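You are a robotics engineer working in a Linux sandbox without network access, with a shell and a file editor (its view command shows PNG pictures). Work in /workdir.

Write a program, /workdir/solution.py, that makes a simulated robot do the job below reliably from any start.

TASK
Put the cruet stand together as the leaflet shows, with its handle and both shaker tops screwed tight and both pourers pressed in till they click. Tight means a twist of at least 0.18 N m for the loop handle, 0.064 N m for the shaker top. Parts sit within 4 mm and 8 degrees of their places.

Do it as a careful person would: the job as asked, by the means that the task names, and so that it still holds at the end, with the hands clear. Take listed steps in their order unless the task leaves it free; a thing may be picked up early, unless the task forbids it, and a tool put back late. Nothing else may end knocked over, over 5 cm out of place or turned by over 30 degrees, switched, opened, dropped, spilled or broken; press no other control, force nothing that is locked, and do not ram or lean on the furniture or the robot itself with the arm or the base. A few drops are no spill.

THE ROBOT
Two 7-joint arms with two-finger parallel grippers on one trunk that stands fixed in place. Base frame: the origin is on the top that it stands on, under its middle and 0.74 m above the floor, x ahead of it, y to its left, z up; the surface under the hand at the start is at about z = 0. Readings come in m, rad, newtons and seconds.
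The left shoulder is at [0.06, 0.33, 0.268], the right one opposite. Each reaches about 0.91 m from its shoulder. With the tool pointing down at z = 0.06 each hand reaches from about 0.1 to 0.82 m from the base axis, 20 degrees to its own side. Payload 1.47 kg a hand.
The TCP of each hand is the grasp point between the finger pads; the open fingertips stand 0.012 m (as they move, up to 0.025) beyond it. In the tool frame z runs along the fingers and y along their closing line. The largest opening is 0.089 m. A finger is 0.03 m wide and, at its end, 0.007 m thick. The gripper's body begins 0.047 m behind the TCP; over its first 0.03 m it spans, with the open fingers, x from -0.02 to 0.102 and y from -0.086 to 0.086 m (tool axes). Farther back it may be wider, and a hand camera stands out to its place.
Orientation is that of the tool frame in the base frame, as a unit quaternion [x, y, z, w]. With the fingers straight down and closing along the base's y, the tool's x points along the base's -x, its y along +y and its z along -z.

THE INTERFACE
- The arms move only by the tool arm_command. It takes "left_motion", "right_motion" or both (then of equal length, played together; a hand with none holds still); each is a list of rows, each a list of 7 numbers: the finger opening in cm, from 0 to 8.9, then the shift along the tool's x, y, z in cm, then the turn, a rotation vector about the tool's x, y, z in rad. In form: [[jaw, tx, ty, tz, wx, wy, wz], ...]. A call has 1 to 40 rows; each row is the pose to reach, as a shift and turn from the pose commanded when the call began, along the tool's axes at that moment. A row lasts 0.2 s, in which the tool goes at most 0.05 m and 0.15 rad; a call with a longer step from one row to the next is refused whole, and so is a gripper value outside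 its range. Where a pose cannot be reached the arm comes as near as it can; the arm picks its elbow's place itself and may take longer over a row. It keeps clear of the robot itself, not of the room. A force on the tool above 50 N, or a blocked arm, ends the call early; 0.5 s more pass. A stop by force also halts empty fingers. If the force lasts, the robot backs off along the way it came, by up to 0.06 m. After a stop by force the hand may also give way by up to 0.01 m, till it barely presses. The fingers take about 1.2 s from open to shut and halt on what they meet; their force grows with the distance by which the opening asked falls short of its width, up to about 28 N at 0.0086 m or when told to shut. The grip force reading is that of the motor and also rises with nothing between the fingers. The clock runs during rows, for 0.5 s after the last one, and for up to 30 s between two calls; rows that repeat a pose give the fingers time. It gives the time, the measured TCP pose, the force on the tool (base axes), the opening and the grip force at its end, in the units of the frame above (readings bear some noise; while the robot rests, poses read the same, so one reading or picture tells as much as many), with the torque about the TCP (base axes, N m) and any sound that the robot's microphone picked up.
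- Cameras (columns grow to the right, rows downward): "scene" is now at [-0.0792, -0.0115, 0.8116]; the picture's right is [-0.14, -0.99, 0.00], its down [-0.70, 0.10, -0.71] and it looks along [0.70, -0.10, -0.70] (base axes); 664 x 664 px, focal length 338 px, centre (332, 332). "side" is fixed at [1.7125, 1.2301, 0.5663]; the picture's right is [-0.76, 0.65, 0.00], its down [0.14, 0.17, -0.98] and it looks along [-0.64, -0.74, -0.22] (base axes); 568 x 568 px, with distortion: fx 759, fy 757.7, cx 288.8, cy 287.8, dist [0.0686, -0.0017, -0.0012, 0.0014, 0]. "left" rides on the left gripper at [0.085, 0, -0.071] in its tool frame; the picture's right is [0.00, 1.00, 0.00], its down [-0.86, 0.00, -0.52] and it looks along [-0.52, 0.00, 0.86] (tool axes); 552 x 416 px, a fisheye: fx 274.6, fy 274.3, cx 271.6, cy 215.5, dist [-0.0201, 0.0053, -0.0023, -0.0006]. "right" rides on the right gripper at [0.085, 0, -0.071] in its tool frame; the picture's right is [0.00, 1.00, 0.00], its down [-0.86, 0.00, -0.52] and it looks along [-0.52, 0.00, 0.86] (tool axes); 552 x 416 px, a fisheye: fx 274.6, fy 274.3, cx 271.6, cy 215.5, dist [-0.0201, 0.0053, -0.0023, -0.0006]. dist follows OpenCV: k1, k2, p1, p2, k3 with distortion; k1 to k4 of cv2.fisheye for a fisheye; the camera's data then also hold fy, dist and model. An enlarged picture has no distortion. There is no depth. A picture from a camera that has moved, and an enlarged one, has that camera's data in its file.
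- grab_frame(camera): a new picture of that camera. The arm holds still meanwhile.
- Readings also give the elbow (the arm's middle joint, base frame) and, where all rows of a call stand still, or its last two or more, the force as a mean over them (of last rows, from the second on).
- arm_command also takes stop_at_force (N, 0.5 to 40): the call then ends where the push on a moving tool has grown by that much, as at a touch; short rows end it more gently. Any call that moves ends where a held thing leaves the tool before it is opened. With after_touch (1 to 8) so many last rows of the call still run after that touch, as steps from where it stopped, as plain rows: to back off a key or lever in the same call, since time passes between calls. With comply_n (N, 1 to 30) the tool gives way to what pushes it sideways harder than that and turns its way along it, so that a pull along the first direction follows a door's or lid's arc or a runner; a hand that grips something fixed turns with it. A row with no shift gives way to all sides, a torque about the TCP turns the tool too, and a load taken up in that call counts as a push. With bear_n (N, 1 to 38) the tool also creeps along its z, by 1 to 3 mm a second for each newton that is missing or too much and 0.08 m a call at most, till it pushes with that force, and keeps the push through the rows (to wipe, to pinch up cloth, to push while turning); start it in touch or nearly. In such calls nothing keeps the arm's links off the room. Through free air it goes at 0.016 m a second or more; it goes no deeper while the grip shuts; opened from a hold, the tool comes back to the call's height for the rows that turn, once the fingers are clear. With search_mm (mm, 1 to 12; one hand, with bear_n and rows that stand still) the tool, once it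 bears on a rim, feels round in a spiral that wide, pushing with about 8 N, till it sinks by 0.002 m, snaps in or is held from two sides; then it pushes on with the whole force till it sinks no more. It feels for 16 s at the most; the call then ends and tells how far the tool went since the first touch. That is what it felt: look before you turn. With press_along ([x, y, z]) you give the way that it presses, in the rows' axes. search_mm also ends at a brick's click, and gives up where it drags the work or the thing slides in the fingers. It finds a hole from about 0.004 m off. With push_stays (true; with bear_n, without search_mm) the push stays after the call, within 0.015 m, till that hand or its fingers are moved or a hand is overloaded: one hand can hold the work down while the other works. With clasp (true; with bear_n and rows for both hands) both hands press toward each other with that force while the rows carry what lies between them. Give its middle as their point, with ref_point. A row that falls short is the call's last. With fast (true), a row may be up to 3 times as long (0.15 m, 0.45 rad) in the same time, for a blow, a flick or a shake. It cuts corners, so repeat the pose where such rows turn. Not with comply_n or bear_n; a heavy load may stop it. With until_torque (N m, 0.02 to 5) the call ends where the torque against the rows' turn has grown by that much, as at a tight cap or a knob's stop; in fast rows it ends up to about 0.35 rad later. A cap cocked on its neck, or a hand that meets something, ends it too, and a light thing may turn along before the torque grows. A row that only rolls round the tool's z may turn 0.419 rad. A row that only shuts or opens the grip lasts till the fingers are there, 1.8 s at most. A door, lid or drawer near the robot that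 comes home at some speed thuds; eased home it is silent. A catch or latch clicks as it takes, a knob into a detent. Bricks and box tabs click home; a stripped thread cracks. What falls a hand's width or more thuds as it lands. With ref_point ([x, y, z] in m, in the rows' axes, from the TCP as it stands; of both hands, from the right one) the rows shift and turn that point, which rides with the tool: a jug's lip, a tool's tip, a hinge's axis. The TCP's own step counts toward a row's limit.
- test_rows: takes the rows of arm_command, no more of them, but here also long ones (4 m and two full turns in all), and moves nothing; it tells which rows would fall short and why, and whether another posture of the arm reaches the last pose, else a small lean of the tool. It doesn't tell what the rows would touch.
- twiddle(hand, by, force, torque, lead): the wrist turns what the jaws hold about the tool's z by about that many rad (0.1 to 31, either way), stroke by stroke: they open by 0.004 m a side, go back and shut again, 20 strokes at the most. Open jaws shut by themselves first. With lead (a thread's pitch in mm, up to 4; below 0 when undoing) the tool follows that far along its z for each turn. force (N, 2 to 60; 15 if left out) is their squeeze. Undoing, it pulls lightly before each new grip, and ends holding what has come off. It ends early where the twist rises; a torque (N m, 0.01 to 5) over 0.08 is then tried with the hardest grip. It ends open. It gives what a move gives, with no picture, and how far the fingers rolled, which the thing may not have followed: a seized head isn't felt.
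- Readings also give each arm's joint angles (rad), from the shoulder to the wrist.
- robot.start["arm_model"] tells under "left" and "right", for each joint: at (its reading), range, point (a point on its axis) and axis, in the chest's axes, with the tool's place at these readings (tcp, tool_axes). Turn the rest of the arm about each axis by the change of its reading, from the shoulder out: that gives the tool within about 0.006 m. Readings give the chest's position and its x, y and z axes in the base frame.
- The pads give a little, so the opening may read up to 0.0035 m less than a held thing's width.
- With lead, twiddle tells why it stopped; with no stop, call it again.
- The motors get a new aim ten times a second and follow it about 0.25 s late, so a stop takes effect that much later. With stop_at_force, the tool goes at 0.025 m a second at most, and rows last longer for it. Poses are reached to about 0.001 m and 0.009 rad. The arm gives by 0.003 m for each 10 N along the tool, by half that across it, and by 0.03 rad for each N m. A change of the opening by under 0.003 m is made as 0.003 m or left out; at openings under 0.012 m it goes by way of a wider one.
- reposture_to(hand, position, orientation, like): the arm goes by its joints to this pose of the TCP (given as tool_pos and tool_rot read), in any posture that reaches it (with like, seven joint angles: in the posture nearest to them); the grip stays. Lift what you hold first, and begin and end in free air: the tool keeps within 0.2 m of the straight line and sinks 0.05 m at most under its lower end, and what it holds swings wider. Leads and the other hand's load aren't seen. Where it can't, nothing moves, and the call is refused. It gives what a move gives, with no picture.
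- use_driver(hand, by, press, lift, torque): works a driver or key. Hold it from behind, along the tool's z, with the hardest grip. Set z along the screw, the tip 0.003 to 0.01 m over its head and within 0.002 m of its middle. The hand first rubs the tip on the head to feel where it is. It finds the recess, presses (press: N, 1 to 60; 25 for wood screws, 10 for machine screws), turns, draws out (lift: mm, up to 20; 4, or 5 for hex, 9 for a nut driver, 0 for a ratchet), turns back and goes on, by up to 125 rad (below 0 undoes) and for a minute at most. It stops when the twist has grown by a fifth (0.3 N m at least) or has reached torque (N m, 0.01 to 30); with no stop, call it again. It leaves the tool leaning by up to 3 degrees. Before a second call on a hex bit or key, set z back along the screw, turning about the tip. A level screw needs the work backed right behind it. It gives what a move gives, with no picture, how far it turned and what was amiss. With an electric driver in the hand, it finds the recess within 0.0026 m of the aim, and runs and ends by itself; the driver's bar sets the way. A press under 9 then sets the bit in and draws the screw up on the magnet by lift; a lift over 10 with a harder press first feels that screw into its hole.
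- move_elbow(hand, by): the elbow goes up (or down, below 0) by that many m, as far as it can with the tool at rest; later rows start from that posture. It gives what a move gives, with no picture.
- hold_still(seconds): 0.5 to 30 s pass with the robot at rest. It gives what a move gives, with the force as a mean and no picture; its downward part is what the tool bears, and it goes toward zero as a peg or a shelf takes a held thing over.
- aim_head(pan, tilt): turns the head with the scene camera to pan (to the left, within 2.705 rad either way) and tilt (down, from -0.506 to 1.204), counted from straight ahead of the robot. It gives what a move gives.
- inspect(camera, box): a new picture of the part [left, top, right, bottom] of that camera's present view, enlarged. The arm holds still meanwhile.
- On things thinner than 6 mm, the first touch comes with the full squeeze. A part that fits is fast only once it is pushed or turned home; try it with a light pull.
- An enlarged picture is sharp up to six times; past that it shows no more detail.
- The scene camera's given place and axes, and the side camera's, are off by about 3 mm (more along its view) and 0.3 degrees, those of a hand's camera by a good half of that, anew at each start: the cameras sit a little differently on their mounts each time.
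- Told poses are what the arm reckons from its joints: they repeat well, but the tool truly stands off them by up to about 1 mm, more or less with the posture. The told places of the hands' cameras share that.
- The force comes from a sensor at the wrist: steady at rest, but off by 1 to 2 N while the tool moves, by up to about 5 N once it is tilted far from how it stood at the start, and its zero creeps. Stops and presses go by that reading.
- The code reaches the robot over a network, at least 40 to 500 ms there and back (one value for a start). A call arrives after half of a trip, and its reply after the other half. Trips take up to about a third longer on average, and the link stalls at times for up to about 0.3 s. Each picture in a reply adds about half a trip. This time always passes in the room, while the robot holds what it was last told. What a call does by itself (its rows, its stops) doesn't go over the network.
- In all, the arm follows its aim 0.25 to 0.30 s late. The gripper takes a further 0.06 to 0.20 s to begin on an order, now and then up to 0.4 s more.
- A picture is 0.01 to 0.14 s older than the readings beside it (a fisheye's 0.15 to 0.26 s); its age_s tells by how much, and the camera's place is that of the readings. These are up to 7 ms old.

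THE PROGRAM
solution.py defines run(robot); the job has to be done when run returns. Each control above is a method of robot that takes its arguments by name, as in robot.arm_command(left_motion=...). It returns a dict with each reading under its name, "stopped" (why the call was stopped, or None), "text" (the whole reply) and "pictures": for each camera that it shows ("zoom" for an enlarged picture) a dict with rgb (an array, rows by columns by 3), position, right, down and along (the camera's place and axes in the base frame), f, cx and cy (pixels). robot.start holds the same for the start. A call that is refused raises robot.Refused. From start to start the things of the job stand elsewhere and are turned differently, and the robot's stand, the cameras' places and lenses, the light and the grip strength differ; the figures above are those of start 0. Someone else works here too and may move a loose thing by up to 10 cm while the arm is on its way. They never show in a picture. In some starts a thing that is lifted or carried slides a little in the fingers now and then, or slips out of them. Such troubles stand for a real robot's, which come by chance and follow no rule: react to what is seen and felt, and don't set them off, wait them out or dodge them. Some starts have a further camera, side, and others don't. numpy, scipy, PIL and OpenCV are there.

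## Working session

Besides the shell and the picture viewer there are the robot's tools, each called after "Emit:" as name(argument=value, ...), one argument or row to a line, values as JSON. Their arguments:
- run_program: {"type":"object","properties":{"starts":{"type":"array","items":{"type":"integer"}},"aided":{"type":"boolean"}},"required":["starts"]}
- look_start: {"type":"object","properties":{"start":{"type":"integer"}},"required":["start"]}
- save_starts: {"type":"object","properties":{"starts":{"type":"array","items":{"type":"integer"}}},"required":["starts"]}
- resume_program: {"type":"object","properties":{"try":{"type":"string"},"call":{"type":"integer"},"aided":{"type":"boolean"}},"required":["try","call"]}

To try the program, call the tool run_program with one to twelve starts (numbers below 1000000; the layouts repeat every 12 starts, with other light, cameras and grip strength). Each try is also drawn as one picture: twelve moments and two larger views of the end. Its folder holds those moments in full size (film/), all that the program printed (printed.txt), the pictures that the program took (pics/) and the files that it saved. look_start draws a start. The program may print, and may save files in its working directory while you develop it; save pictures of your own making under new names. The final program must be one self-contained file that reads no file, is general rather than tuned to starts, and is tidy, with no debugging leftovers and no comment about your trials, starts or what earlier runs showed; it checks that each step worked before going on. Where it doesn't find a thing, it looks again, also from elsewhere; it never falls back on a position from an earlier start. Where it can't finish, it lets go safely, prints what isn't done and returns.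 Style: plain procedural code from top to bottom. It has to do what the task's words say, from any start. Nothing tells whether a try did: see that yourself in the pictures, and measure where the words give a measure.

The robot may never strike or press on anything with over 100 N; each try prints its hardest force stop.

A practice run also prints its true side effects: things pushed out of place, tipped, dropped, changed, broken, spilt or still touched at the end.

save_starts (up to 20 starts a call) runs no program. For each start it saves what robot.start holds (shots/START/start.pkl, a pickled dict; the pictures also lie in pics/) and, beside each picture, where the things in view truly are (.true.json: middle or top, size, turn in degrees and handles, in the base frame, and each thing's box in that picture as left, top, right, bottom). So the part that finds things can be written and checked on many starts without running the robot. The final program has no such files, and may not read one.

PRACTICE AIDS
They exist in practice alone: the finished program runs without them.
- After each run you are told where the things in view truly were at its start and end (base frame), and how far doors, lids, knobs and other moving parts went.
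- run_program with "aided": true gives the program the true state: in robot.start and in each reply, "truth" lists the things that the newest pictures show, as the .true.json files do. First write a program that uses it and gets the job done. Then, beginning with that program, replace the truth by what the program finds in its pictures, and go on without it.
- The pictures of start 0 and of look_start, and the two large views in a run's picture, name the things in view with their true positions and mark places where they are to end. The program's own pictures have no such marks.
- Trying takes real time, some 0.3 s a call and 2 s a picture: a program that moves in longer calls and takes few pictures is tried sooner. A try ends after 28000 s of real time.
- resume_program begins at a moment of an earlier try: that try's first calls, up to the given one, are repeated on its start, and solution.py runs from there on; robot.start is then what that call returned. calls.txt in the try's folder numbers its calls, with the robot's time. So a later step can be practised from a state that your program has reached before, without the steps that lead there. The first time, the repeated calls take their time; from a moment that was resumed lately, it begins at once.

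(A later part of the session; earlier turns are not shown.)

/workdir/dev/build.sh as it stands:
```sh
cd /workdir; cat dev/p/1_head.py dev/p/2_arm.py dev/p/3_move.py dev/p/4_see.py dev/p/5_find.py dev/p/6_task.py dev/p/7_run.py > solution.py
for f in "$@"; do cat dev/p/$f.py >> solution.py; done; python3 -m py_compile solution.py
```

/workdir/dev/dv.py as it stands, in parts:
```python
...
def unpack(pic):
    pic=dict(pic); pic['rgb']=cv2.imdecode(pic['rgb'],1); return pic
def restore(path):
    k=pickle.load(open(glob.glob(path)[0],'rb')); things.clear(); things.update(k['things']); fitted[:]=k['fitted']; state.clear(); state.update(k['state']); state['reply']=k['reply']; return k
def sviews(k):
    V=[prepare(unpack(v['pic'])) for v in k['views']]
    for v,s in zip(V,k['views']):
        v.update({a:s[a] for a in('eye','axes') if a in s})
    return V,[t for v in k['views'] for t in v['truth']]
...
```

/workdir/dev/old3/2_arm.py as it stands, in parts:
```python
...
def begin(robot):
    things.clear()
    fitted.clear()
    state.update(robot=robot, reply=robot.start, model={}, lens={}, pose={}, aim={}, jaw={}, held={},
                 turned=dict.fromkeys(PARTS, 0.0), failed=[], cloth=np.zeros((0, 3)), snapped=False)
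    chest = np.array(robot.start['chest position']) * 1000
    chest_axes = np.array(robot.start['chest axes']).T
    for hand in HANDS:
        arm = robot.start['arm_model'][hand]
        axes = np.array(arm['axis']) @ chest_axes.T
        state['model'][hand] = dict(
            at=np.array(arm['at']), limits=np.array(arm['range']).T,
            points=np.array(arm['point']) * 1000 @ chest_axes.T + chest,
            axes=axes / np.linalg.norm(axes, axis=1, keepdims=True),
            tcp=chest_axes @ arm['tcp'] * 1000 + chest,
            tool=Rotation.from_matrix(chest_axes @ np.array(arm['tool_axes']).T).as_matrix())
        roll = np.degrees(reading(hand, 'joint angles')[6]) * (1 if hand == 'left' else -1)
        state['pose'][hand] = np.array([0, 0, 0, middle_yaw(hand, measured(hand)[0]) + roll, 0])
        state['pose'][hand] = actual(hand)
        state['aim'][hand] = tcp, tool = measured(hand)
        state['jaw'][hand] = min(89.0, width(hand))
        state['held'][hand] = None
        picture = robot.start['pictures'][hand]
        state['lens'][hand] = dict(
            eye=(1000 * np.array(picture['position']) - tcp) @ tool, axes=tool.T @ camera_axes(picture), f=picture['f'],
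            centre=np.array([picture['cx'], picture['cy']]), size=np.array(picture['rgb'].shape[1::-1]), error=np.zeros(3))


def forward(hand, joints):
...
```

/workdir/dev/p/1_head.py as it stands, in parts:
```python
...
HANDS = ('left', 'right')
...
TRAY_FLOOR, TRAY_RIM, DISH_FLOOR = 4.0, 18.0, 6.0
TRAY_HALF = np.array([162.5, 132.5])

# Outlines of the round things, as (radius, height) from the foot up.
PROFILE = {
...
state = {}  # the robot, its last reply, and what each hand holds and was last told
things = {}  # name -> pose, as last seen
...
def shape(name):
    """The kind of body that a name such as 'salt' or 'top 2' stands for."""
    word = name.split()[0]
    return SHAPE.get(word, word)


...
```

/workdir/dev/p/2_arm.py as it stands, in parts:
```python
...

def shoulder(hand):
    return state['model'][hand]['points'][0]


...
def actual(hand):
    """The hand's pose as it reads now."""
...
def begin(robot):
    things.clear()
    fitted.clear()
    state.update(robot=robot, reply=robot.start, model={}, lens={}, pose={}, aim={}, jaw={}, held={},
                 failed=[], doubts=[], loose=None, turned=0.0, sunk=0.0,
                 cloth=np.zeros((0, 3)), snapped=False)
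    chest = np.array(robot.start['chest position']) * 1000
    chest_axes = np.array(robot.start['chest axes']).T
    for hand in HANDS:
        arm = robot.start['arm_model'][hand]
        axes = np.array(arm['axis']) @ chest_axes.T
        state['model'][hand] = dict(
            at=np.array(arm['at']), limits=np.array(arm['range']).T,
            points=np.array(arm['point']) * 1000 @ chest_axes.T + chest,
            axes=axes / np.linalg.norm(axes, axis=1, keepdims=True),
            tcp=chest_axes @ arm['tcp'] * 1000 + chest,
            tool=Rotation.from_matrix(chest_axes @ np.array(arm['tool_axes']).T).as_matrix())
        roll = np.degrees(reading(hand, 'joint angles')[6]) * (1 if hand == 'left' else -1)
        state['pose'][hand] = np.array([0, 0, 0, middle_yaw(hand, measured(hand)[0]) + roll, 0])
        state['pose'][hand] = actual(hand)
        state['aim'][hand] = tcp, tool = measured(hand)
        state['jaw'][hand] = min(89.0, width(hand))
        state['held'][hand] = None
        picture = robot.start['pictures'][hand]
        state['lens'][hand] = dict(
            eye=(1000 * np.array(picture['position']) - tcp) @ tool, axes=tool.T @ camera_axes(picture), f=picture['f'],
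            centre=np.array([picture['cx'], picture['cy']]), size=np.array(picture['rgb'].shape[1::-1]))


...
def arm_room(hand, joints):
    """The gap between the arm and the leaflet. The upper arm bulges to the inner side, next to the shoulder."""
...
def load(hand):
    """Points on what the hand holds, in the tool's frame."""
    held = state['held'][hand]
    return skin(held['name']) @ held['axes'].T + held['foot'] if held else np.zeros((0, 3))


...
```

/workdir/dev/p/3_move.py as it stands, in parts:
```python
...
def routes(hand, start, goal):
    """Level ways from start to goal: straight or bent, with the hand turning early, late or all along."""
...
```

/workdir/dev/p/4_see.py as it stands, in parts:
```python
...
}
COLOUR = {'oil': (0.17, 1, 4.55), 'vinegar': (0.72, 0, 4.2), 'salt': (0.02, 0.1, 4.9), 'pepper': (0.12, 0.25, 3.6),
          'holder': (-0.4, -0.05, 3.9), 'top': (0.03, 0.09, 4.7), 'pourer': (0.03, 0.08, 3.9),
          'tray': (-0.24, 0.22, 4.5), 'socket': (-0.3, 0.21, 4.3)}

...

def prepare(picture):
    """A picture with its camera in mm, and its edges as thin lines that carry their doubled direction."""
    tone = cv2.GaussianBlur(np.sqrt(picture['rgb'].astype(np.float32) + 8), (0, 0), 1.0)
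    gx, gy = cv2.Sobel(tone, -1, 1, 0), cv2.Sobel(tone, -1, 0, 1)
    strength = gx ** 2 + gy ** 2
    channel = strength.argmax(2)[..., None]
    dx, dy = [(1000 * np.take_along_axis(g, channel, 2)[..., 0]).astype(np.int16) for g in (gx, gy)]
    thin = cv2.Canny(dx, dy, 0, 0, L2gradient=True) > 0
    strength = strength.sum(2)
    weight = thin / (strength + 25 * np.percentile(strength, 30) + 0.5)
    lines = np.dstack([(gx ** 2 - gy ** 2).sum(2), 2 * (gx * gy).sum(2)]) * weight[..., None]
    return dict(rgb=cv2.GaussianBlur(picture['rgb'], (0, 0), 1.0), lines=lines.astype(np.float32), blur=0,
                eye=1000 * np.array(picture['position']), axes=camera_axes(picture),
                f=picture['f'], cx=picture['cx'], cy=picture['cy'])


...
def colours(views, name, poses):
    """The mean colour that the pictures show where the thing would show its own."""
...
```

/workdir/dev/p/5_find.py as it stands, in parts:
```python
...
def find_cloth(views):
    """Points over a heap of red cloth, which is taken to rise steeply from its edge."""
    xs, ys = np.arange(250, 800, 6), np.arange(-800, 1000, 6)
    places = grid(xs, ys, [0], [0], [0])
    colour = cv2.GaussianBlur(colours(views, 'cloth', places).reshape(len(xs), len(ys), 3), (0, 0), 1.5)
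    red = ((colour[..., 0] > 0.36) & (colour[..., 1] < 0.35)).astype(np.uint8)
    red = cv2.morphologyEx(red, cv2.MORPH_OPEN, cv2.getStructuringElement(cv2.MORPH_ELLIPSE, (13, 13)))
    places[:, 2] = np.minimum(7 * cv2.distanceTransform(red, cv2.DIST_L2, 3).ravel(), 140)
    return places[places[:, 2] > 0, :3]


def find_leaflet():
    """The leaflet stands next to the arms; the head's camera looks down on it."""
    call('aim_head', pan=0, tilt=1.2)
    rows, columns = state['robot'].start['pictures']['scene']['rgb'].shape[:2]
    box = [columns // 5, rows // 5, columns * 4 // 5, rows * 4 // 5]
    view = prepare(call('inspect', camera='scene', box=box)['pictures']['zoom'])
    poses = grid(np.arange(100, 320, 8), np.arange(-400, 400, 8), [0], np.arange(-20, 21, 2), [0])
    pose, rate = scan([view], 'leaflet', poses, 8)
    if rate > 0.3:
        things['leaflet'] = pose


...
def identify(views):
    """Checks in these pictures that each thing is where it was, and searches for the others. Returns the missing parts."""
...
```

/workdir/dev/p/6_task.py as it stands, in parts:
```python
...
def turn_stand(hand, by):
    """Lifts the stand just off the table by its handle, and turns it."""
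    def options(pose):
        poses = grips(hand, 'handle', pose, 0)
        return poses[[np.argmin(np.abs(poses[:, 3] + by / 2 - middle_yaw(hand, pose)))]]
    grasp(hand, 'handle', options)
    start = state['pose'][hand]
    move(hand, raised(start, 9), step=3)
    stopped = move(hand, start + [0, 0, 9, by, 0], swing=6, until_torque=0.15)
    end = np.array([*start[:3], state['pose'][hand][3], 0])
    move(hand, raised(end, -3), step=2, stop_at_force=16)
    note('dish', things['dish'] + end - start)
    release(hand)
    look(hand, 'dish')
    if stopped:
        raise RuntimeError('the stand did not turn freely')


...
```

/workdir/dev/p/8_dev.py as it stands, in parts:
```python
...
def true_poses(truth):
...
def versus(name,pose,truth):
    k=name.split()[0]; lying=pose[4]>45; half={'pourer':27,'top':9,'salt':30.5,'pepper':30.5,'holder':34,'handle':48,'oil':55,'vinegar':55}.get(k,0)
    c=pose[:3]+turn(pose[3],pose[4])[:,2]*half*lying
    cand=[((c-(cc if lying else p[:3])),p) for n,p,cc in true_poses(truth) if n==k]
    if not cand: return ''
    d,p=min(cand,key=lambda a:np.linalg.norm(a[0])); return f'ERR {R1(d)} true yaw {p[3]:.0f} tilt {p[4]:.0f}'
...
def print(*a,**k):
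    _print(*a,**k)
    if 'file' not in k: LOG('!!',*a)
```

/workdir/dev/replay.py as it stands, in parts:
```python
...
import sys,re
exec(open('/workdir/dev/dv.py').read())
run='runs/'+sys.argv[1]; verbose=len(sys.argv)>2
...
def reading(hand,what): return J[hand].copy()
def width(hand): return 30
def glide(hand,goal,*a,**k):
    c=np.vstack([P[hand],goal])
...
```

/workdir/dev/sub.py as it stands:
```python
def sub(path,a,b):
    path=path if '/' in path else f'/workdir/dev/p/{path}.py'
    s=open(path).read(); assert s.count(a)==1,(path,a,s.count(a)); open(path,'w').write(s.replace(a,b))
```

View /tmp/m.png

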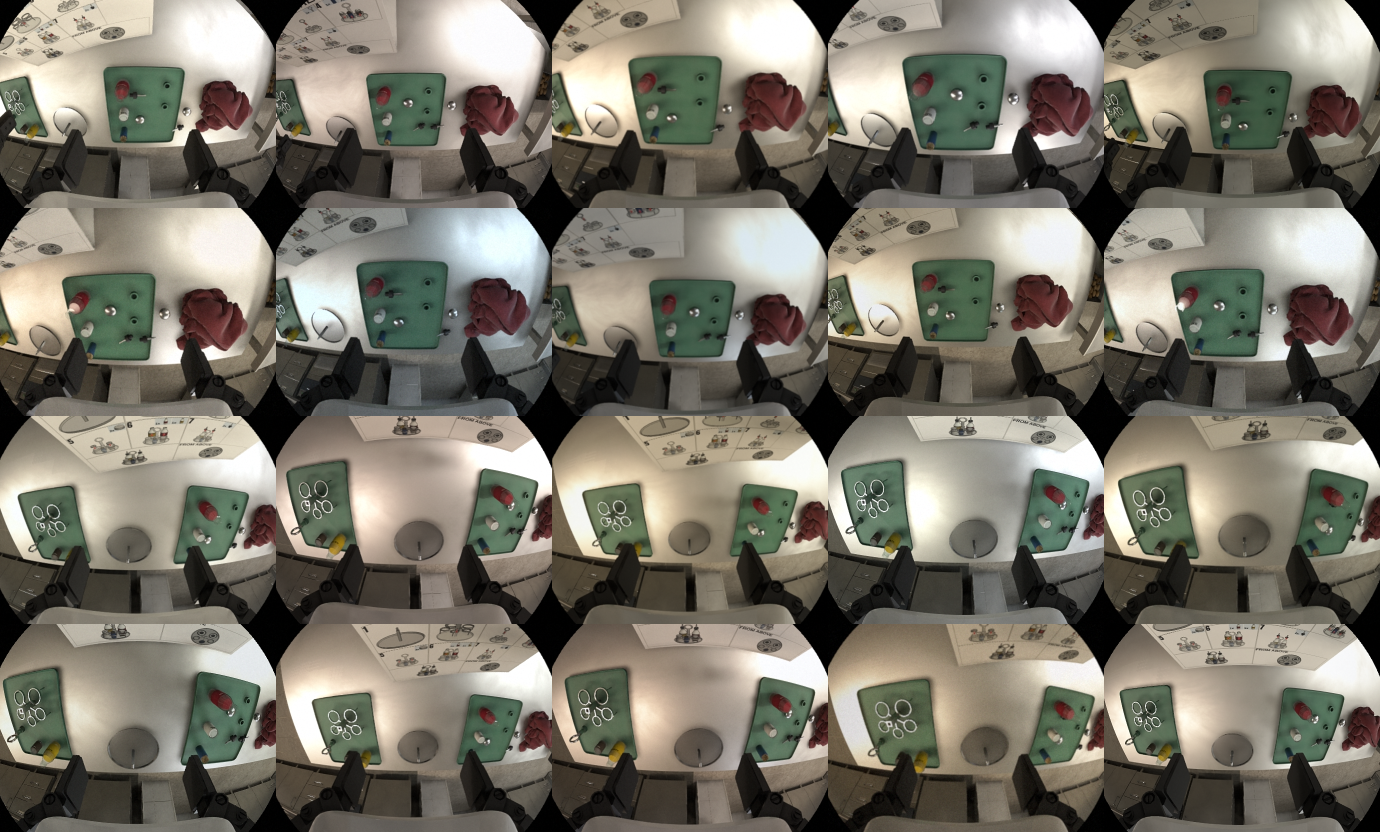

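```bash
cd /workdir; cp -r dev/p dev/old7; cat > /tmp/e.py <<'E'
exec(open('/workdir/dev/sub.py').read())
sub('2_arm',"""            centre=np.array([picture['cx'], picture['cy']]), size=np.array(picture['rgb'].shape[1::-1]))
""","""            centre=np.array([picture['cx'], picture['cy']]), size=np.array(picture['rgb'].shape[1::-1]),
            gains=white_balance(picture['rgb']))
""")
sub('2_arm',"""def shoulder(hand):
""","""def white_balance(rgb):
    \"\"\"The gains that make the gripper's body, which shows at the foot of a hand camera's picture, grey.\"\"\"
    rows, columns = rgb.shape[:2]
    body = np.median(rgb[-rows // 12:, columns // 3:-columns // 3], axis=(0, 1)) + 1
    return (body.mean() / body).astype(np.float32)


def shoulder(hand):
""")
sub('4_see',"def prepare(picture):","def prepare(picture, gains=1):")
sub('4_see',"""    return dict(rgb=cv2.GaussianBlur(picture['rgb'], (0, 0), 1.0), lines""","""    rgb = picture['rgb'] * gains
    rgb = np.minimum(np.where(picture['rgb'] > 250, rgb.max(2, keepdims=True), rgb), 255).astype(np.uint8)
    return dict(rgb=cv2.GaussianBlur(rgb, (0, 0), 1.0), lines""")
sub('4_see',"box=box)['pictures']['zoom'])\n    view.update","box=box)['pictures']['zoom'], lens['gains'])\n    view.update")
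E
python3 /tmp/e.py
python3 - <<'E'
s=open('/workdir/dev/dv.py').read()
s=s.replace("state['reply']=k['reply']; return k","""state['reply']=k['reply']
    for h in HANDS: state['lens'][h]['gains']=white_balance(cv2.imread(os.path.dirname(glob.glob(path)[0])+f'/pics/000_{h}.png')[...,::-1])
    return k""")
s=s.replace("V=[prepare(unpack(v['pic'])) for v in k['views']]","V=[prepare(unpack(v['pic']),state['lens'][v['hand']]['gains']) for v in k['views']]")
open('/workdir/dev/dv.py','w').write(s)
E
cat > /tmp/u.py <<'E'
exec(open('/workdir/dev/dv.py').read())
import collections
C=collections.defaultdict(list)
F=sorted(glob.glob('runs/03[4789]_start*/s002.pkl')+glob.glob('runs/040_start*/s002.pkl'))
for f in F:
    k=restore(f)
    try: V,T=sviews(k)
    except KeyError: continue
    odd='start37' in f
    nxt=pickle.load(open(sorted(glob.glob(f[:-8]+'[ka]*.pkl'),key=lambda f:f[-7:])[1 if not odd else 0],'rb'))['things']
    seen=[]
    for n,p,c in true_poses(T):
        if n in COLOUR and not any(n==m and np.linalg.norm(c-d)<12 for m,d in seen):
            seen.append((n,c)); col=colours(V,n,p[None])[0]
            print('37',n,col,COLOUR[n]) if odd else C[n].append(col)
    for n,p in nxt.items():
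        if shape(n) in('tray','socket') and n!='socket 3': C[shape(n)].append(colours(V,n,p[None])[0])
    if odd: print(len(find_cloth(V)))
    else: C['cloth'].append([len(find_cloth(V))]*3)
for n,a in C.items(): a=np.array(a); print(n,len(a),COLOUR.get(n),a.mean(0),a.std(0),a.min(0),a.max(0))
E
python3 /tmp/u.py
```

```text
Traceback (most recent call last):
  File "/tmp/u.py", line 10, in <module>
    nxt=pickle.load(open(sorted(glob.glob(f[:-8]+'[ka]*.pkl'),key=lambda f:f[-7:])[1 if not odd else 0],'rb'))['things']
                         ~~~~~~~~~~~~~~~~~~~~~~~~~~~~~~~~~~~~~~~~~~~~~~~~~~~~~~~~~^^^^^^^^^^^^^^^^^^^^^
IndexError: list index out of range
```

```bash
cd /workdir; sed -i 's/\[1 if not odd else 0\]/[:2][-1]/' /tmp/u.py; python3 /tmp/u.py
```

```text
37 oil [0.14 0.81 4.63] (0.17, 1, 4.55)
37 vinegar [ 0.65 -0.32  4.71] (0.72, 0, 4.2)
37 salt [ 0.09 -0.1   5.38] (0.02, 0.1, 4.9)
37 pepper [-0.17  0.05  3.81] (0.12, 0.25, 3.6)
37 holder [-1.01 -0.23  4.31] (-0.4, -0.05, 3.9)
37 pourer [-0.58 -0.26  4.2 ] (0.03, 0.08, 3.9)
37 pourer [-0.33 -0.23  4.59] (0.03, 0.08, 3.9)
37 top [-0.06 -0.07  5.16] (0.03, 0.09, 4.7)
37 top [-0.06 -0.08  5.15] (0.03, 0.09, 4.7)
188
oil 31 (0.17, 1, 4.55) [0.12 0.88 4.58] [0.02 0.1  0.12] [0.08 0.68 4.17] [0.17 1.   4.78]
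vinegar 31 (0.72, 0, 4.2) [ 0.63 -0.06  4.38] [0.04 0.01 0.12] [ 0.56 -0.09  4.15] [ 0.72 -0.04  4.64]
salt 31 (0.02, 0.1, 4.9) [-0.02  0.03  4.96] [0.01 0.02 0.17] [-0.04  0.01  4.64] [0.02 0.07 5.32]
pepper 31 (0.12, 0.25, 3.6) [0.06 0.18 3.66] [0.02 0.03 0.17] [0.02 0.14 3.18] [0.11 0.24 3.86]
holder 31 (-0.4, -0.05, 3.9) [-0.42  0.04  4.09] [0.01 0.03 0.14] [-0.44 -0.02  3.81] [-0.4   0.09  4.41]
pourer 62 (0.03, 0.08, 3.9) [-0.1   0.05  4.19] [0.08 0.05 0.21] [-0.27 -0.02  3.8 ] [0.02 0.15 4.64]
top 62 (0.03, 0.09, 4.7) [-0.01  0.01  4.83] [0.01 0.01 0.15] [-0.04 -0.02  4.46] [0.01 0.04 5.13]
tray 58 (-0.24, 0.22, 4.5) [-0.28  0.17  4.52] [0.02 0.01 0.15] [-0.32  0.13  4.11] [-0.23  0.19  4.88]
socket 58 (-0.3, 0.21, 4.3) [-0.33  0.16  4.64] [0.02 0.01 0.16] [-0.37  0.13  4.22] [-0.29  0.18  4.98]
cloth 31 None [960.45 960.45 960.45] [139.81 139.81 139.81] [648 648 648] [1102 1102 1102]
```

```bash
cd /workdir; cat > /tmp/e.py <<'E'
exec(open('/workdir/dev/sub.py').read())
sub('2_arm',"axis=(0, 1)) + 1\n    return (body.mean() / body)","axis=(0, 1)) + BLACK\n    return (body.prod() ** (1 / 3) / body)")
sub('1_head',"TRAY_HALF = np.array([162.5, 132.5])\n","TRAY_HALF = np.array([162.5, 132.5])\nBLACK = np.float32(14)  # a picture's values scale with the light as if black lay this far under zero\n")
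sub('4_see',"rgb = picture['rgb'] * gains\n    rgb = np.minimum(np.where(picture['rgb'] > 250, rgb.max(2, keepdims=True), rgb), 255)","rgb = (picture['rgb'] + BLACK) * gains - BLACK\n    rgb = np.clip(np.where(picture['rgb'] > 250, rgb.max(2, keepdims=True), rgb), 0, 255)")
E
python3 /tmp/e.py; python3 /tmp/u.py
```

```text
37 oil [0.13 0.81 4.56] (0.17, 1, 4.55)
37 vinegar [ 0.68 -0.31  4.42] (0.72, 0, 4.2)
37 salt [ 0.02 -0.03  5.05] (0.02, 0.1, 4.9)
37 pepper [0.12 0.06 3.8 ] (0.12, 0.25, 3.6)
37 holder [-0.33 -0.22  4.24] (-0.4, -0.05, 3.9)
37 pourer [ 0.03 -0.25  4.1 ] (0.03, 0.08, 3.9)
37 pourer [-0.   -0.23  4.41] (0.03, 0.08, 3.9)
37 top [-0.   -0.07  4.96] (0.03, 0.09, 4.7)
37 top [ 0.   -0.07  4.95] (0.03, 0.09, 4.7)
685
oil 31 (0.17, 1, 4.55) [0.12 0.86 4.58] [0.02 0.09 0.12] [0.07 0.66 4.17] [0.17 0.97 4.78]
vinegar 31 (0.72, 0, 4.2) [ 0.63 -0.07  4.38] [0.05 0.01 0.12] [ 0.56 -0.1   4.15] [ 0.72 -0.05  4.64]
salt 31 (0.02, 0.1, 4.9) [-0.01  0.03  4.96] [0.02 0.01 0.17] [-0.04  0.01  4.64] [0.02 0.07 5.32]
pepper 31 (0.12, 0.25, 3.6) [0.05 0.15 3.66] [0.02 0.02 0.17] [0.01 0.11 3.18] [0.1  0.2  3.86]
holder 31 (-0.4, -0.05, 3.9) [-0.43  0.03  4.09] [0.01 0.03 0.14] [-0.46 -0.03  3.81] [-0.4   0.07  4.4 ]
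pourer 62 (0.03, 0.08, 3.9) [-0.11  0.04  4.19] [0.09 0.06 0.21] [-0.28 -0.04  3.79] [0.02 0.14 4.64]
top 62 (0.03, 0.09, 4.7) [-0.01  0.01  4.83] [0.01 0.01 0.15] [-0.04 -0.02  4.46] [0.01 0.04 5.13]
tray 58 (-0.24, 0.22, 4.5) [-0.28  0.16  4.52] [0.02 0.01 0.15] [-0.33  0.12  4.11] [-0.23  0.19  4.88]
socket 58 (-0.3, 0.21, 4.3) [-0.33  0.16  4.64] [0.02 0.01 0.16] [-0.37  0.14  4.22] [-0.29  0.17  4.98]
cloth 31 None [959.81 959.81 959.81] [136.63 136.63 136.63] [647 647 647] [1113 1113 1113]
```

```bash
cd /workdir; cat > /tmp/e.py <<'E'
exec(open('/workdir/dev/sub.py').read())
sub('4_see',"""COLOUR = {'oil': (0.17, 1, 4.55), 'vinegar': (0.72, 0, 4.2), 'salt': (0.02, 0.1, 4.9), 'pepper': (0.12, 0.25, 3.6),
          'holder': (-0.4, -0.05, 3.9), 'top': (0.03, 0.09, 4.7), 'pourer': (0.03, 0.08, 3.9),
          'tray': (-0.24, 0.22, 4.5), 'socket': (-0.3, 0.21, 4.3)}""","""COLOUR = {'oil': (0.12, 0.9, 4.55), 'vinegar': (0.66, -0.07, 4.3), 'salt': (0, 0.03, 4.95), 'pepper': (0.06, 0.15, 3.65),
          'holder': (-0.43, 0, 4), 'top': (0, 0.01, 4.75), 'pourer': (-0.03, 0.01, 4),
          'tray': (-0.28, 0.16, 4.5), 'socket': (-0.33, 0.16, 4.45)}""")
sub('5_find',"(colour[..., 0] > 0.36) & (colour[..., 1] < 0.35)","(colour[..., 0] > 0.31) & (colour[..., 1] < 0.28)")
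E
python3 /tmp/e.py; cat > dev/reg.py <<'E'
"""reruns identify on saved surveys; prints worst errors"""
import sys
exec(open('/workdir/dev/dv.py').read())
cv2.setNumThreads(1)
f=sys.argv[1]; k=restore(f); V,T=sviews(k); rates={}
_s=search
def search(views,name):
    p,r=_s(views,name); rates[name]=r; return p,r
missing=identify(V); out=[]
for n,p in things.items():
    v=versus(n,p,T)
    if v and n not in fitted:
        e=np.linalg.norm(eval(v[4:v.index(']')+1]))
        if e>5: out.append(f'{n}:{v}')
print(f[5:],'missing',missing,'low',{n:round(r,2) for n,r in rates.items() if r<0.42},'cloth',len(state['cloth']),*out)
E
nproc; ls runs/040_start*/s002.pkl runs/037_start*/s002.pkl runs/034_start*/s002.pkl | OMP_NUM_THREADS=1 OPENBLAS_NUM_THREADS=1 xargs -P 4 -n 1 python3 dev/reg.py
```

```text
2
034_start11/s002.pkl missing [] low {} cloth 1149
034_start1/s002.pkl missing [] low {'holder': np.float64(0.38)} cloth 728
034_start2/s002.pkl missing [] low {} cloth 1047
034_start10/s002.pkl missing [] low {} cloth 1050
034_start3/s002.pkl missing [] low {} cloth 1067
034_start5/s002.pkl missing [] low {} cloth 1065
034_start6/s002.pkl missing [] low {} cloth 1140
034_start8/s002.pkl missing [] low {} cloth 1060
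037_start25/s002.pkl missing [] low {} cloth 735
034_start9/s002.pkl missing [] low {} cloth 1048
037_start27/s002.pkl missing [] low {} cloth 1022
037_start28/s002.pkl missing [] low {} cloth 1053
037_start30/s002.pkl missing [] low {} cloth 1159
Still running in the background as job /tmp/bash_jobs.1000/121f1a6b487e (pid 14442).
```

```bash
cd /workdir; grep -c leant runs/040_*/log.txt; grep -l roll_clear runs/040_*/log.txt; grep -n -m1 -B14 -A8 '^!!' runs/040_start36/log.txt | cut -c1-230; grep -n -B6 -A3 'found no way' runs/040_start45/log.txt | cut -c1-230
```

```text
runs/040_start36/log.txt:0
runs/040_start37/log.txt:0
runs/040_start38/log.txt:0
runs/040_start41/log.txt:0
runs/040_start42/log.txt:0
runs/040_start43/log.txt:0
runs/040_start45/log.txt:0
runs/040_start47/log.txt:0
runs/040_start45/log.txt
207-== STEP fill_ring ('holder',) a029 after call 184
208-#185 355 travel<park r [469.7, -480.5, 339.3, 179.9, 15.1] F[0.5, 0.5, 0.9] T-0.05 w39.6 [0.19, -0.39, -0.49, 2.14, -0.12, 1.1, -0.25]
209-   GRASP left [635.2, 98.8, 67.7, 220.0, -30.0] gap 36.8 opening 40
210-#186 357 set_elbow<travel l [470.1, 479.9, 339.5, 179.8, 14.9] F[0.2, -0.5, 0.9] T0.04 w39.6 [0.08, -0.37, -0.4, 2.14, -0.07, 1.1, -0.3]
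211-#187 358 set_elbow<travel l [470.3, 479.9, 340.0, 179.8, 14.9] F[0.6, -0.4, 1.3] T0.02 w39.6 [-0.34, -0.34, -0.05, 2.13, 0.09, 1.1, -0.42]
212-#188 362 travel<grasp l [635.1, 98.1, 128.0, -140.2, -29.9] F[0.5, -0.2, 0.5] T-0.03 w39.6 [0.08, 0.94, 0.29, 0.99, 0.2, 1.54, 0.94]
213-   LOOK k030 holder [636.8, 99.2, 4.0, 0.0, 0.0] rate 0.55 moved 1.6 ERR [-0.2, -0.8, 0.0] true yaw 90 tilt 0
214-#190 363 grasp<insert l [636.6, 99.7, 122.6, -139.8, -30.3] F[-0.1, -0.7, 0.5] T-0.02 w39.6 [0.08, 0.95, 0.28, 0.97, 0.2, 1.54, 0.94]
215-   LOOK k031 holder [636.6, 99.4, 4.0, 0.0, 0.0] rate 0.55 moved 0.2 ERR [-0.4, -0.6, 0.0] true yaw 90 tilt 0
216-#192 364 grasp<insert l [636.6, 99.8, 102.6, -139.9, -30.1] F[-0.1, -0.5, 0.4] T-0.02 w39.6 [0.08, 0.96, 0.28, 1.0, 0.2, 1.5, 0.93]
217-#193 366 grasp<insert l [637.0, 100.0, 67.4, -139.9, -30.1] F[0.0, -0.8, 0.7] T-0.04 w39.6 [0.08, 1.01, 0.27, 1.03, 0.2, 1.43, 0.91]
218-#194 368 set_jaws<grasp l [637.0, 100.0, 67.5, -139.9, -30.1] F[-0.1, -0.6, 1.1] T-0.03 w28.1 [0.08, 1.01, 0.27, 1.03, 0.2, 1.44, 0.91]
219-#195 370 set_elbow<travel l [635.3, 99.2, 244.5, -139.9, -30.0] F[0.2, -0.4, -0.1] T-0.04 w28.1 [0.13, 1.05, 0.34, 0.44, 0.17, 1.94, 1.08]
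220-#196 370 set_elbow<travel l [634.8, 99.6, 245.6, -139.9, -30.2] F[0.0, -0.8, -0.1] T-0.04 w28.1 [0.13, 1.05, 0.34, 0.44, 0.17, 1.95, 1.08]
221:!! Mishap: it found no way there; nothing moved.
222-#197 375 travel<let_go l [635.1, 100.3, 78.9, -139.7, -29.6] F[0.0, -1.0, 0.1] T-0.06 w28.1 [0.1, 0.97, 0.22, 1.05, 0.24, 1.44, 0.9]
223-#198 376 travel<let_go l [636.3, 99.2, 91.6, -140.1, -30.3] F[-0.1, -0.7, -0.1] T-0.03 w28.1 [0.1, 0.98, 0.23, 1.0, 0.24, 1.49, 0.9]
224-#199 379 let_go<attempt l [637.0, 98.7, 67.8, -140.1, -30.3] F[0.0, -0.5, 1.0] T-0.03 w28.1 [0.11, 1.01, 0.22, 1.01, 0.24, 1.45, 0.89] stopped in row 11 (left hand): TOUCH
225-#200 380 set_jaws<let_go l [637.0, 98.7, 67.7, -140.1, -30.3] F[-0.1, -0.6, 0.3] T-0.02 w39.6 [0.11, 1.01, 0.22, 1.01, 0.24, 1.45, 0.89]
226-#201 384 let_go<attempt l [637.4, 98.8, 127.6, -140.2, -30.3] F[0.0, -0.7, 0.3] T-0.04 w39.6 [0.11, 0.95, 0.23, 0.95, 0.24, 1.57, 0.92]
227-#202 385 set_elbow<travel l [635.9, 99.1, 238.5, -140.1, -30.2] F[0.0, -0.7, 0.4] T-0.03 w39.6 [0.15, 1.06, 0.25, 0.43, 0.24, 1.95, 1.05]
228-#203 386 set_elbow<travel l [634.8, 99.3, 242.3, -140.1, -30.2] F[0.0, -0.9, 0.3] T-0.05 w39.6 [0.15, 1.06, 0.25, 0.42, 0.24, 1.96, 1.06]
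229-!! Mishap: it found no way there; nothing moved.
266-#236 452 travel<deliver l [597.8, 29.3, 102.4, -165.5, -19.9] F[0.3, 0.1, 0.4] T0.0 w0.0 [0.29, 0.9, 0.25, 1.08, 0.03, 1.45, 0.71] stopped in row 6 (left hand): the held thing left the tool
267-!! Mishap: the salt has slipped out of the fingers.
268-#237 454 set_jaws<let_go l [597.7, 29.2, 102.7, -165.7, -20.0] F[-0.3, 0.5, -0.1] T0.03 w43.9 [0.29, 0.9, 0.25, 1.07, 0.03, 1.45, 0.71]
269-#238 457 let_go<attempt l [597.5, 29.2, 162.6, -165.7, -20.0] F[-0.6, 0.0, -0.3] T0.0 w43.9 [0.3, 0.87, 0.25, 0.96, 0.04, 1.6, 0.73]
270-#239 458 set_elbow<travel l [597.5, 29.2, 249.5, -165.6, -19.9] F[-0.4, 0.2, -0.1] T0.02 w43.9 [0.36, 1.04, 0.24, 0.39, 0.03, 1.98, 0.78]
271-#240 459 set_elbow<travel l [595.5, 30.4, 251.4, -165.7, -20.0] F[-0.6, 0.0, 0.0] T0.0 w43.9 [0.37, 1.07, 0.25, 0.32, 0.02, 2.02, 0.78]
272:!! Mishap: it found no way there; nothing moved.
273-#241 463 travel<survey l [467.6, 100.6, 332.1, -180.0, 15.2] F[0.0, -0.1, -0.4] T-0.01 w43.9 [0.18, -0.24, 0.35, 2.05, -0.06, 1.09, 0.56]
274-#242 464 travel<survey l [470.0, 100.6, 339.3, -179.9, 15.1] F[-0.2, -0.1, 0.1] T0.0 w43.9 [0.18, -0.23, 0.35, 2.02, -0.06, 1.11, 0.56]
275-#247 466 set_elbow<travel l [470.0, 100.5, 339.3, -179.9, 15.1] F[-0.5, 0.1, 0.0] T0.0 w43.9 [0.18, -0.23, 0.35, 2.02, -0.06, 1.11, 0.56]
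```

```bash
cd /workdir; cat /tmp/bash_jobs.1000/121f1a6b487e/stdout | tail -14; cat /tmp/bash_jobs.1000/121f1a6b487e/rc; grep -n 'COLOUR = ' -A2 dev/p/4_see.py; grep -n 'def set_elbow' -A22 dev/p/3_move.py
```

```text
037_start28/s002.pkl missing [] low {} cloth 1053
037_start30/s002.pkl missing [] low {} cloth 1159
037_start31/s002.pkl missing [] low {} cloth 715
037_start32/s002.pkl missing [] low {} cloth 1067
037_start34/s002.pkl missing [] low {} cloth 1060
037_start35/s002.pkl missing [] low {} cloth 1120
040_start36/s002.pkl missing [] low {} cloth 1045
040_start37/s002.pkl missing [] low {} cloth 737
040_start41/s002.pkl missing [] low {} cloth 1080
040_start38/s002.pkl missing [] low {'holder': np.float64(0.36)} cloth 1085
040_start42/s002.pkl missing [] low {} cloth 1196
040_start43/s002.pkl missing [] low {} cloth 695
040_start45/s002.pkl missing [] low {} cloth 1055
040_start47/s002.pkl missing [] low {} cloth 1142
0
60:COLOUR = {'oil': (0.12, 0.9, 4.55), 'vinegar': (0.66, -0.07, 4.3), 'salt': (0, 0.03, 4.95), 'pepper': (0.06, 0.15, 3.65),
61-          'holder': (-0.43, 0, 4), 'top': (0, 0.01, 4.75), 'pourer': (-0.03, 0.01, 4),
62-          'tray': (-0.28, 0.16, 4.5), 'socket': (-0.33, 0.16, 4.45)}
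141:def set_elbow(hand, goal):
142-    """Lifts the hand and sets the arm's posture anew, if that has wandered or would do badly on the way to the goal."""
143-    pose = raised(state['pose'][hand], max(0, 260 - state['pose'][hand][2]))
144-    swivels = np.arange(0, 1.3, 0.3)
145-    starts, good = postures(hand, np.tile(pose, (len(swivels), 1)), swivels)
146-    joints = np.vstack([reading(hand, 'joint angles'), starts])
147-    wandered, flipped = np.abs(joints[0] - joints[1])[[2, 4]] > [0.3, 1.5]
148-    gaps = 12
149-    for passed in line(pose, goal, 15):
150-        joints, short = follow(hand, joints, np.tile(passed, (len(joints), 1)), 3)
151-        gaps = np.minimum(gaps, np.minimum(arm_room(hand, joints), 12) - short)
152-    keep = 8 if state['held'][hand] else 2 - 5 * wandered - 50 * flipped
153-    choice = np.argmax(gaps + [keep, *np.where(good, -swivels, -100)])
154-    if choice:
155-        glide(hand, pose)
156-        reply = call('reposture_to', hand=hand, position=(pose[:3] / 1000).tolist(), like=starts[choice - 1].tolist(),
157-                     orientation=Rotation.from_matrix(tool_axes(pose)).as_quat().tolist())
158-        state['aim'][hand] = measured(hand) if reply['stopped'] else (pose[:3], tool_axes(pose))
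159-
160-
161-def travel(hand, goal):
162-    """Takes the hand over everything to the goal."""
163-    goal = np.asarray(goal, float)
```

```bash
cd /workdir; grep -n '^!!' runs/040_start36/log.txt | head -12; grep -n -m1 'found no way' runs/040_start36/printed.txt; ls runs/040_start36 | tr '\n' ' ' | cut -c1-600; sed -n 229,245p runs/040_start45/log.txt | cut -c1-200
```

```text
221:!! Mishap: it found no way there; nothing moved.
229:!! Mishap: it found no way there; nothing moved.
232:!! Mishap: it found no way there; nothing moved.
235:!! Mishap: it found no way there; nothing moved.
238:!! Mishap: it found no way there; nothing moved.
241:!! Mishap: it found no way there; nothing moved.
242:!! Mishap: the left hand has no way to where it should go.
243:!! Mishap: the left hand has no way to where it should go.
244:!! Mishap: the left hand has no way to where it should go.
245:!! Mishap: the left hand has no way to where it should go.
246:!! Not done: setting in the holder; setting in the pepper; setting in the salt; screwing on top 1; screwing on top 2; setting in the oil; setting in the vinegar; pressing in pourer 1; pressing in pourer 2.
1:Mishap: it found no way there; nothing moved.
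a001.pkl a006.pkl a010.pkl a014.pkl a020.pkl a029.pkl calls.txt film film.png k003.pkl k004.pkl k005.pkl k007.pkl k008.pkl k009.pkl k011.pkl k012.pkl k013.pkl k015.pkl k016.pkl k017.pkl k018.pkl k019.pkl k021.pkl k022.pkl k023.pkl k024.pkl k025.pkl k026.pkl k027.pkl k028.pkl k030.pkl k031.pkl log.txt pics printed.txt s002.pkl solution.py 
   LOOK k034 holder [491.4, -31.2, 6.0, -109.8, 0.0] rate 0.47 moved 0.7 ERR [0.4, -0.2, 0.0] true yaw 110 tilt 0
== STEP fill_ring ('pepper',) a035 after call 204
#205 387 set_elbow<travel l [491.7, -29.6, 261.0, -110.1, -30.2] F[0.1, -0.1, 0.1] T0.0 w39.6 [0.17, 0.23, 0.38, 1.77, 0.49, 1.11, 1.54]
#206 389 set_elbow<travel l [491.5, -30.0, 259.7, -110.0, -29.9] F[-0.4, 0.2, -0.1] T0.06 w39.6 [0.41, 0.22, 0.11, 1.77, 0.55, 1.13, 1.5]
#207 393 travel<park l [469.8, 479.9, 340.0, 179.9, 15.1] F[-0.1, -0.1, -0.5] T0.0 w39.6 [0.13, -0.38, -0.44, 2.14, -0.1, 1.1, -0.27]
   GRASP right [629.8, -444.0, 67.7, -200.0, -20.0] gap 13.8 opening 44
#208 394 set_elbow<travel r [471.3, -479.9, 339.4, -179.8, 14.7] F[-0.1, 0.1, -0.1] T-0.01 w43.7 [0.05, -0.36, -0.37, 2.13, -0.06, 1.1, -0.3]
#209 396 set_elbow<travel r [470.2, -480.0, 340.1, -179.9, 15.3] F[-0.1, 0.2, 0.2] T-0.02 w43.7 [-0.34, -0.34, -0.05, 2.14, 0.09, 1.1, -0.42]
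#210 399 travel<grasp r [629.8, -443.6, 128.1, 160.0, -19.8] F[0.0, -0.2, 0.2] T-0.01 w43.7 [-0.23, 0.79, 0.02, 1.15, 0.03, 1.54, 0.13]
   LOOK k036 pepper [629.2, -441.9, 4.0, 0.0, 0.0] rate 0.74 moved 2.2 ERR [0.2, 0.1, 0.0] true yaw 87 tilt 0
#212 400 grasp<insert r [629.5, -441.8, 123.0, 160.0, -19.9] F[-0.3, -0.2, 0.0] T-0.02 w43.7 [-0.23, 0.79, 0.03, 1.16, 0.03, 1.53, 0.13]
   LOOK k037 pepper [629.6, -441.9, 4.0, 0.0, 0.0] rate 0.69 moved 0.4 ERR [0.6, 0.1, 0.0] true yaw 87 tilt 0
#214 401 grasp<insert r [629.3, -441.6, 102.6, 160.0, -20.0] F[-0.1, -0.4, 0.0] T-0.02 w43.7 [-0.23, 0.81, 0.03, 1.19, 0.03, 1.49, 0.13]
#215 404 grasp<insert r [629.5, -441.9, 67.2, 160.0, -20.0] F[-0.1, -0.3, 0.1] T-0.02 w43.7 [-0.23, 0.85, 0.02, 1.23, 0.03, 1.41, 0.13]
#216 405 set_jaws<grasp r [629.6, -442.4, 67.6, 160.0, -19.8] F[-0.2, -0.3, 0.1] T-0.02 w31.6 [-0.23, 0.85, 0.02, 1.23, 0.03, 1.41, 0.13]
#217 413 travel<deliver r [441.7, -234.3, 122.7, -16.6, -19.9] F[0.0, 0.2, -0.7] T-0.02 w31.6 [0.17, -0.23, 0.11, 2.72, -0.44, 0.39, -2.19]
#218 416 travel<deliver r [447.7, -63.3, 126.0, 0.1, -20.0] F[-0.1, 0.0, -0.6] T0.0 w31.6 [0.4, 0.02, 0.24, 2.44, -0.5, 0.46, -2.08]
```

```bash
cd /workdir; cat > /tmp/e.py <<'E'
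exec(open('/workdir/dev/sub.py').read())
sub('3_move',"np.minimum(arm_room(hand, joints), 12) - short)","np.minimum(arm_room(hand, joints), 12) - np.minimum(short, 30))")
sub('3_move',"np.where(good, -swivels, -100)])","np.where(good, -swivels, -np.inf)])")
sub('3_move',"""    start = state['pose'][hand]
    ways = routes(""","""    start = actual(hand)
    ways = routes(""")
E
python3 /tmp/e.py
python3 - <<'E'
s=open('/workdir/dev/replay.py').read()
s=s.replace("def width(hand): return 30","def width(hand): return 30\ndef actual(hand): return P[hand].copy()")
open('/workdir/dev/replay.py','w').write(s)
E
for r in 040_start36 040_start45 040_start38 040_start43; do echo $r; done | OMP_NUM_THREADS=1 OPENBLAS_NUM_THREADS=1 timeout 560 xargs -P 2 -n 1 python3 dev/replay.py
```

```text
runs/040_start36 repostures 11 j0 err rms/max 0.07 0.19 0 
runs/040_start45 repostures 24 j0 err rms/max 0.12 0.5 0 
runs/040_start38 repostures 26 j0 err rms/max 0.11 0.46 0 
runs/040_start43 repostures 1023 j0 err rms/max 0.11 0.32 0 
```

```bash
cd /workdir; bash dev/build.sh 8_dev; df -h /workdir | tail -1; du -sh runs
```

```text
/dev/vda        252G  7.7G   74G  10% /
5.8G	runs
```

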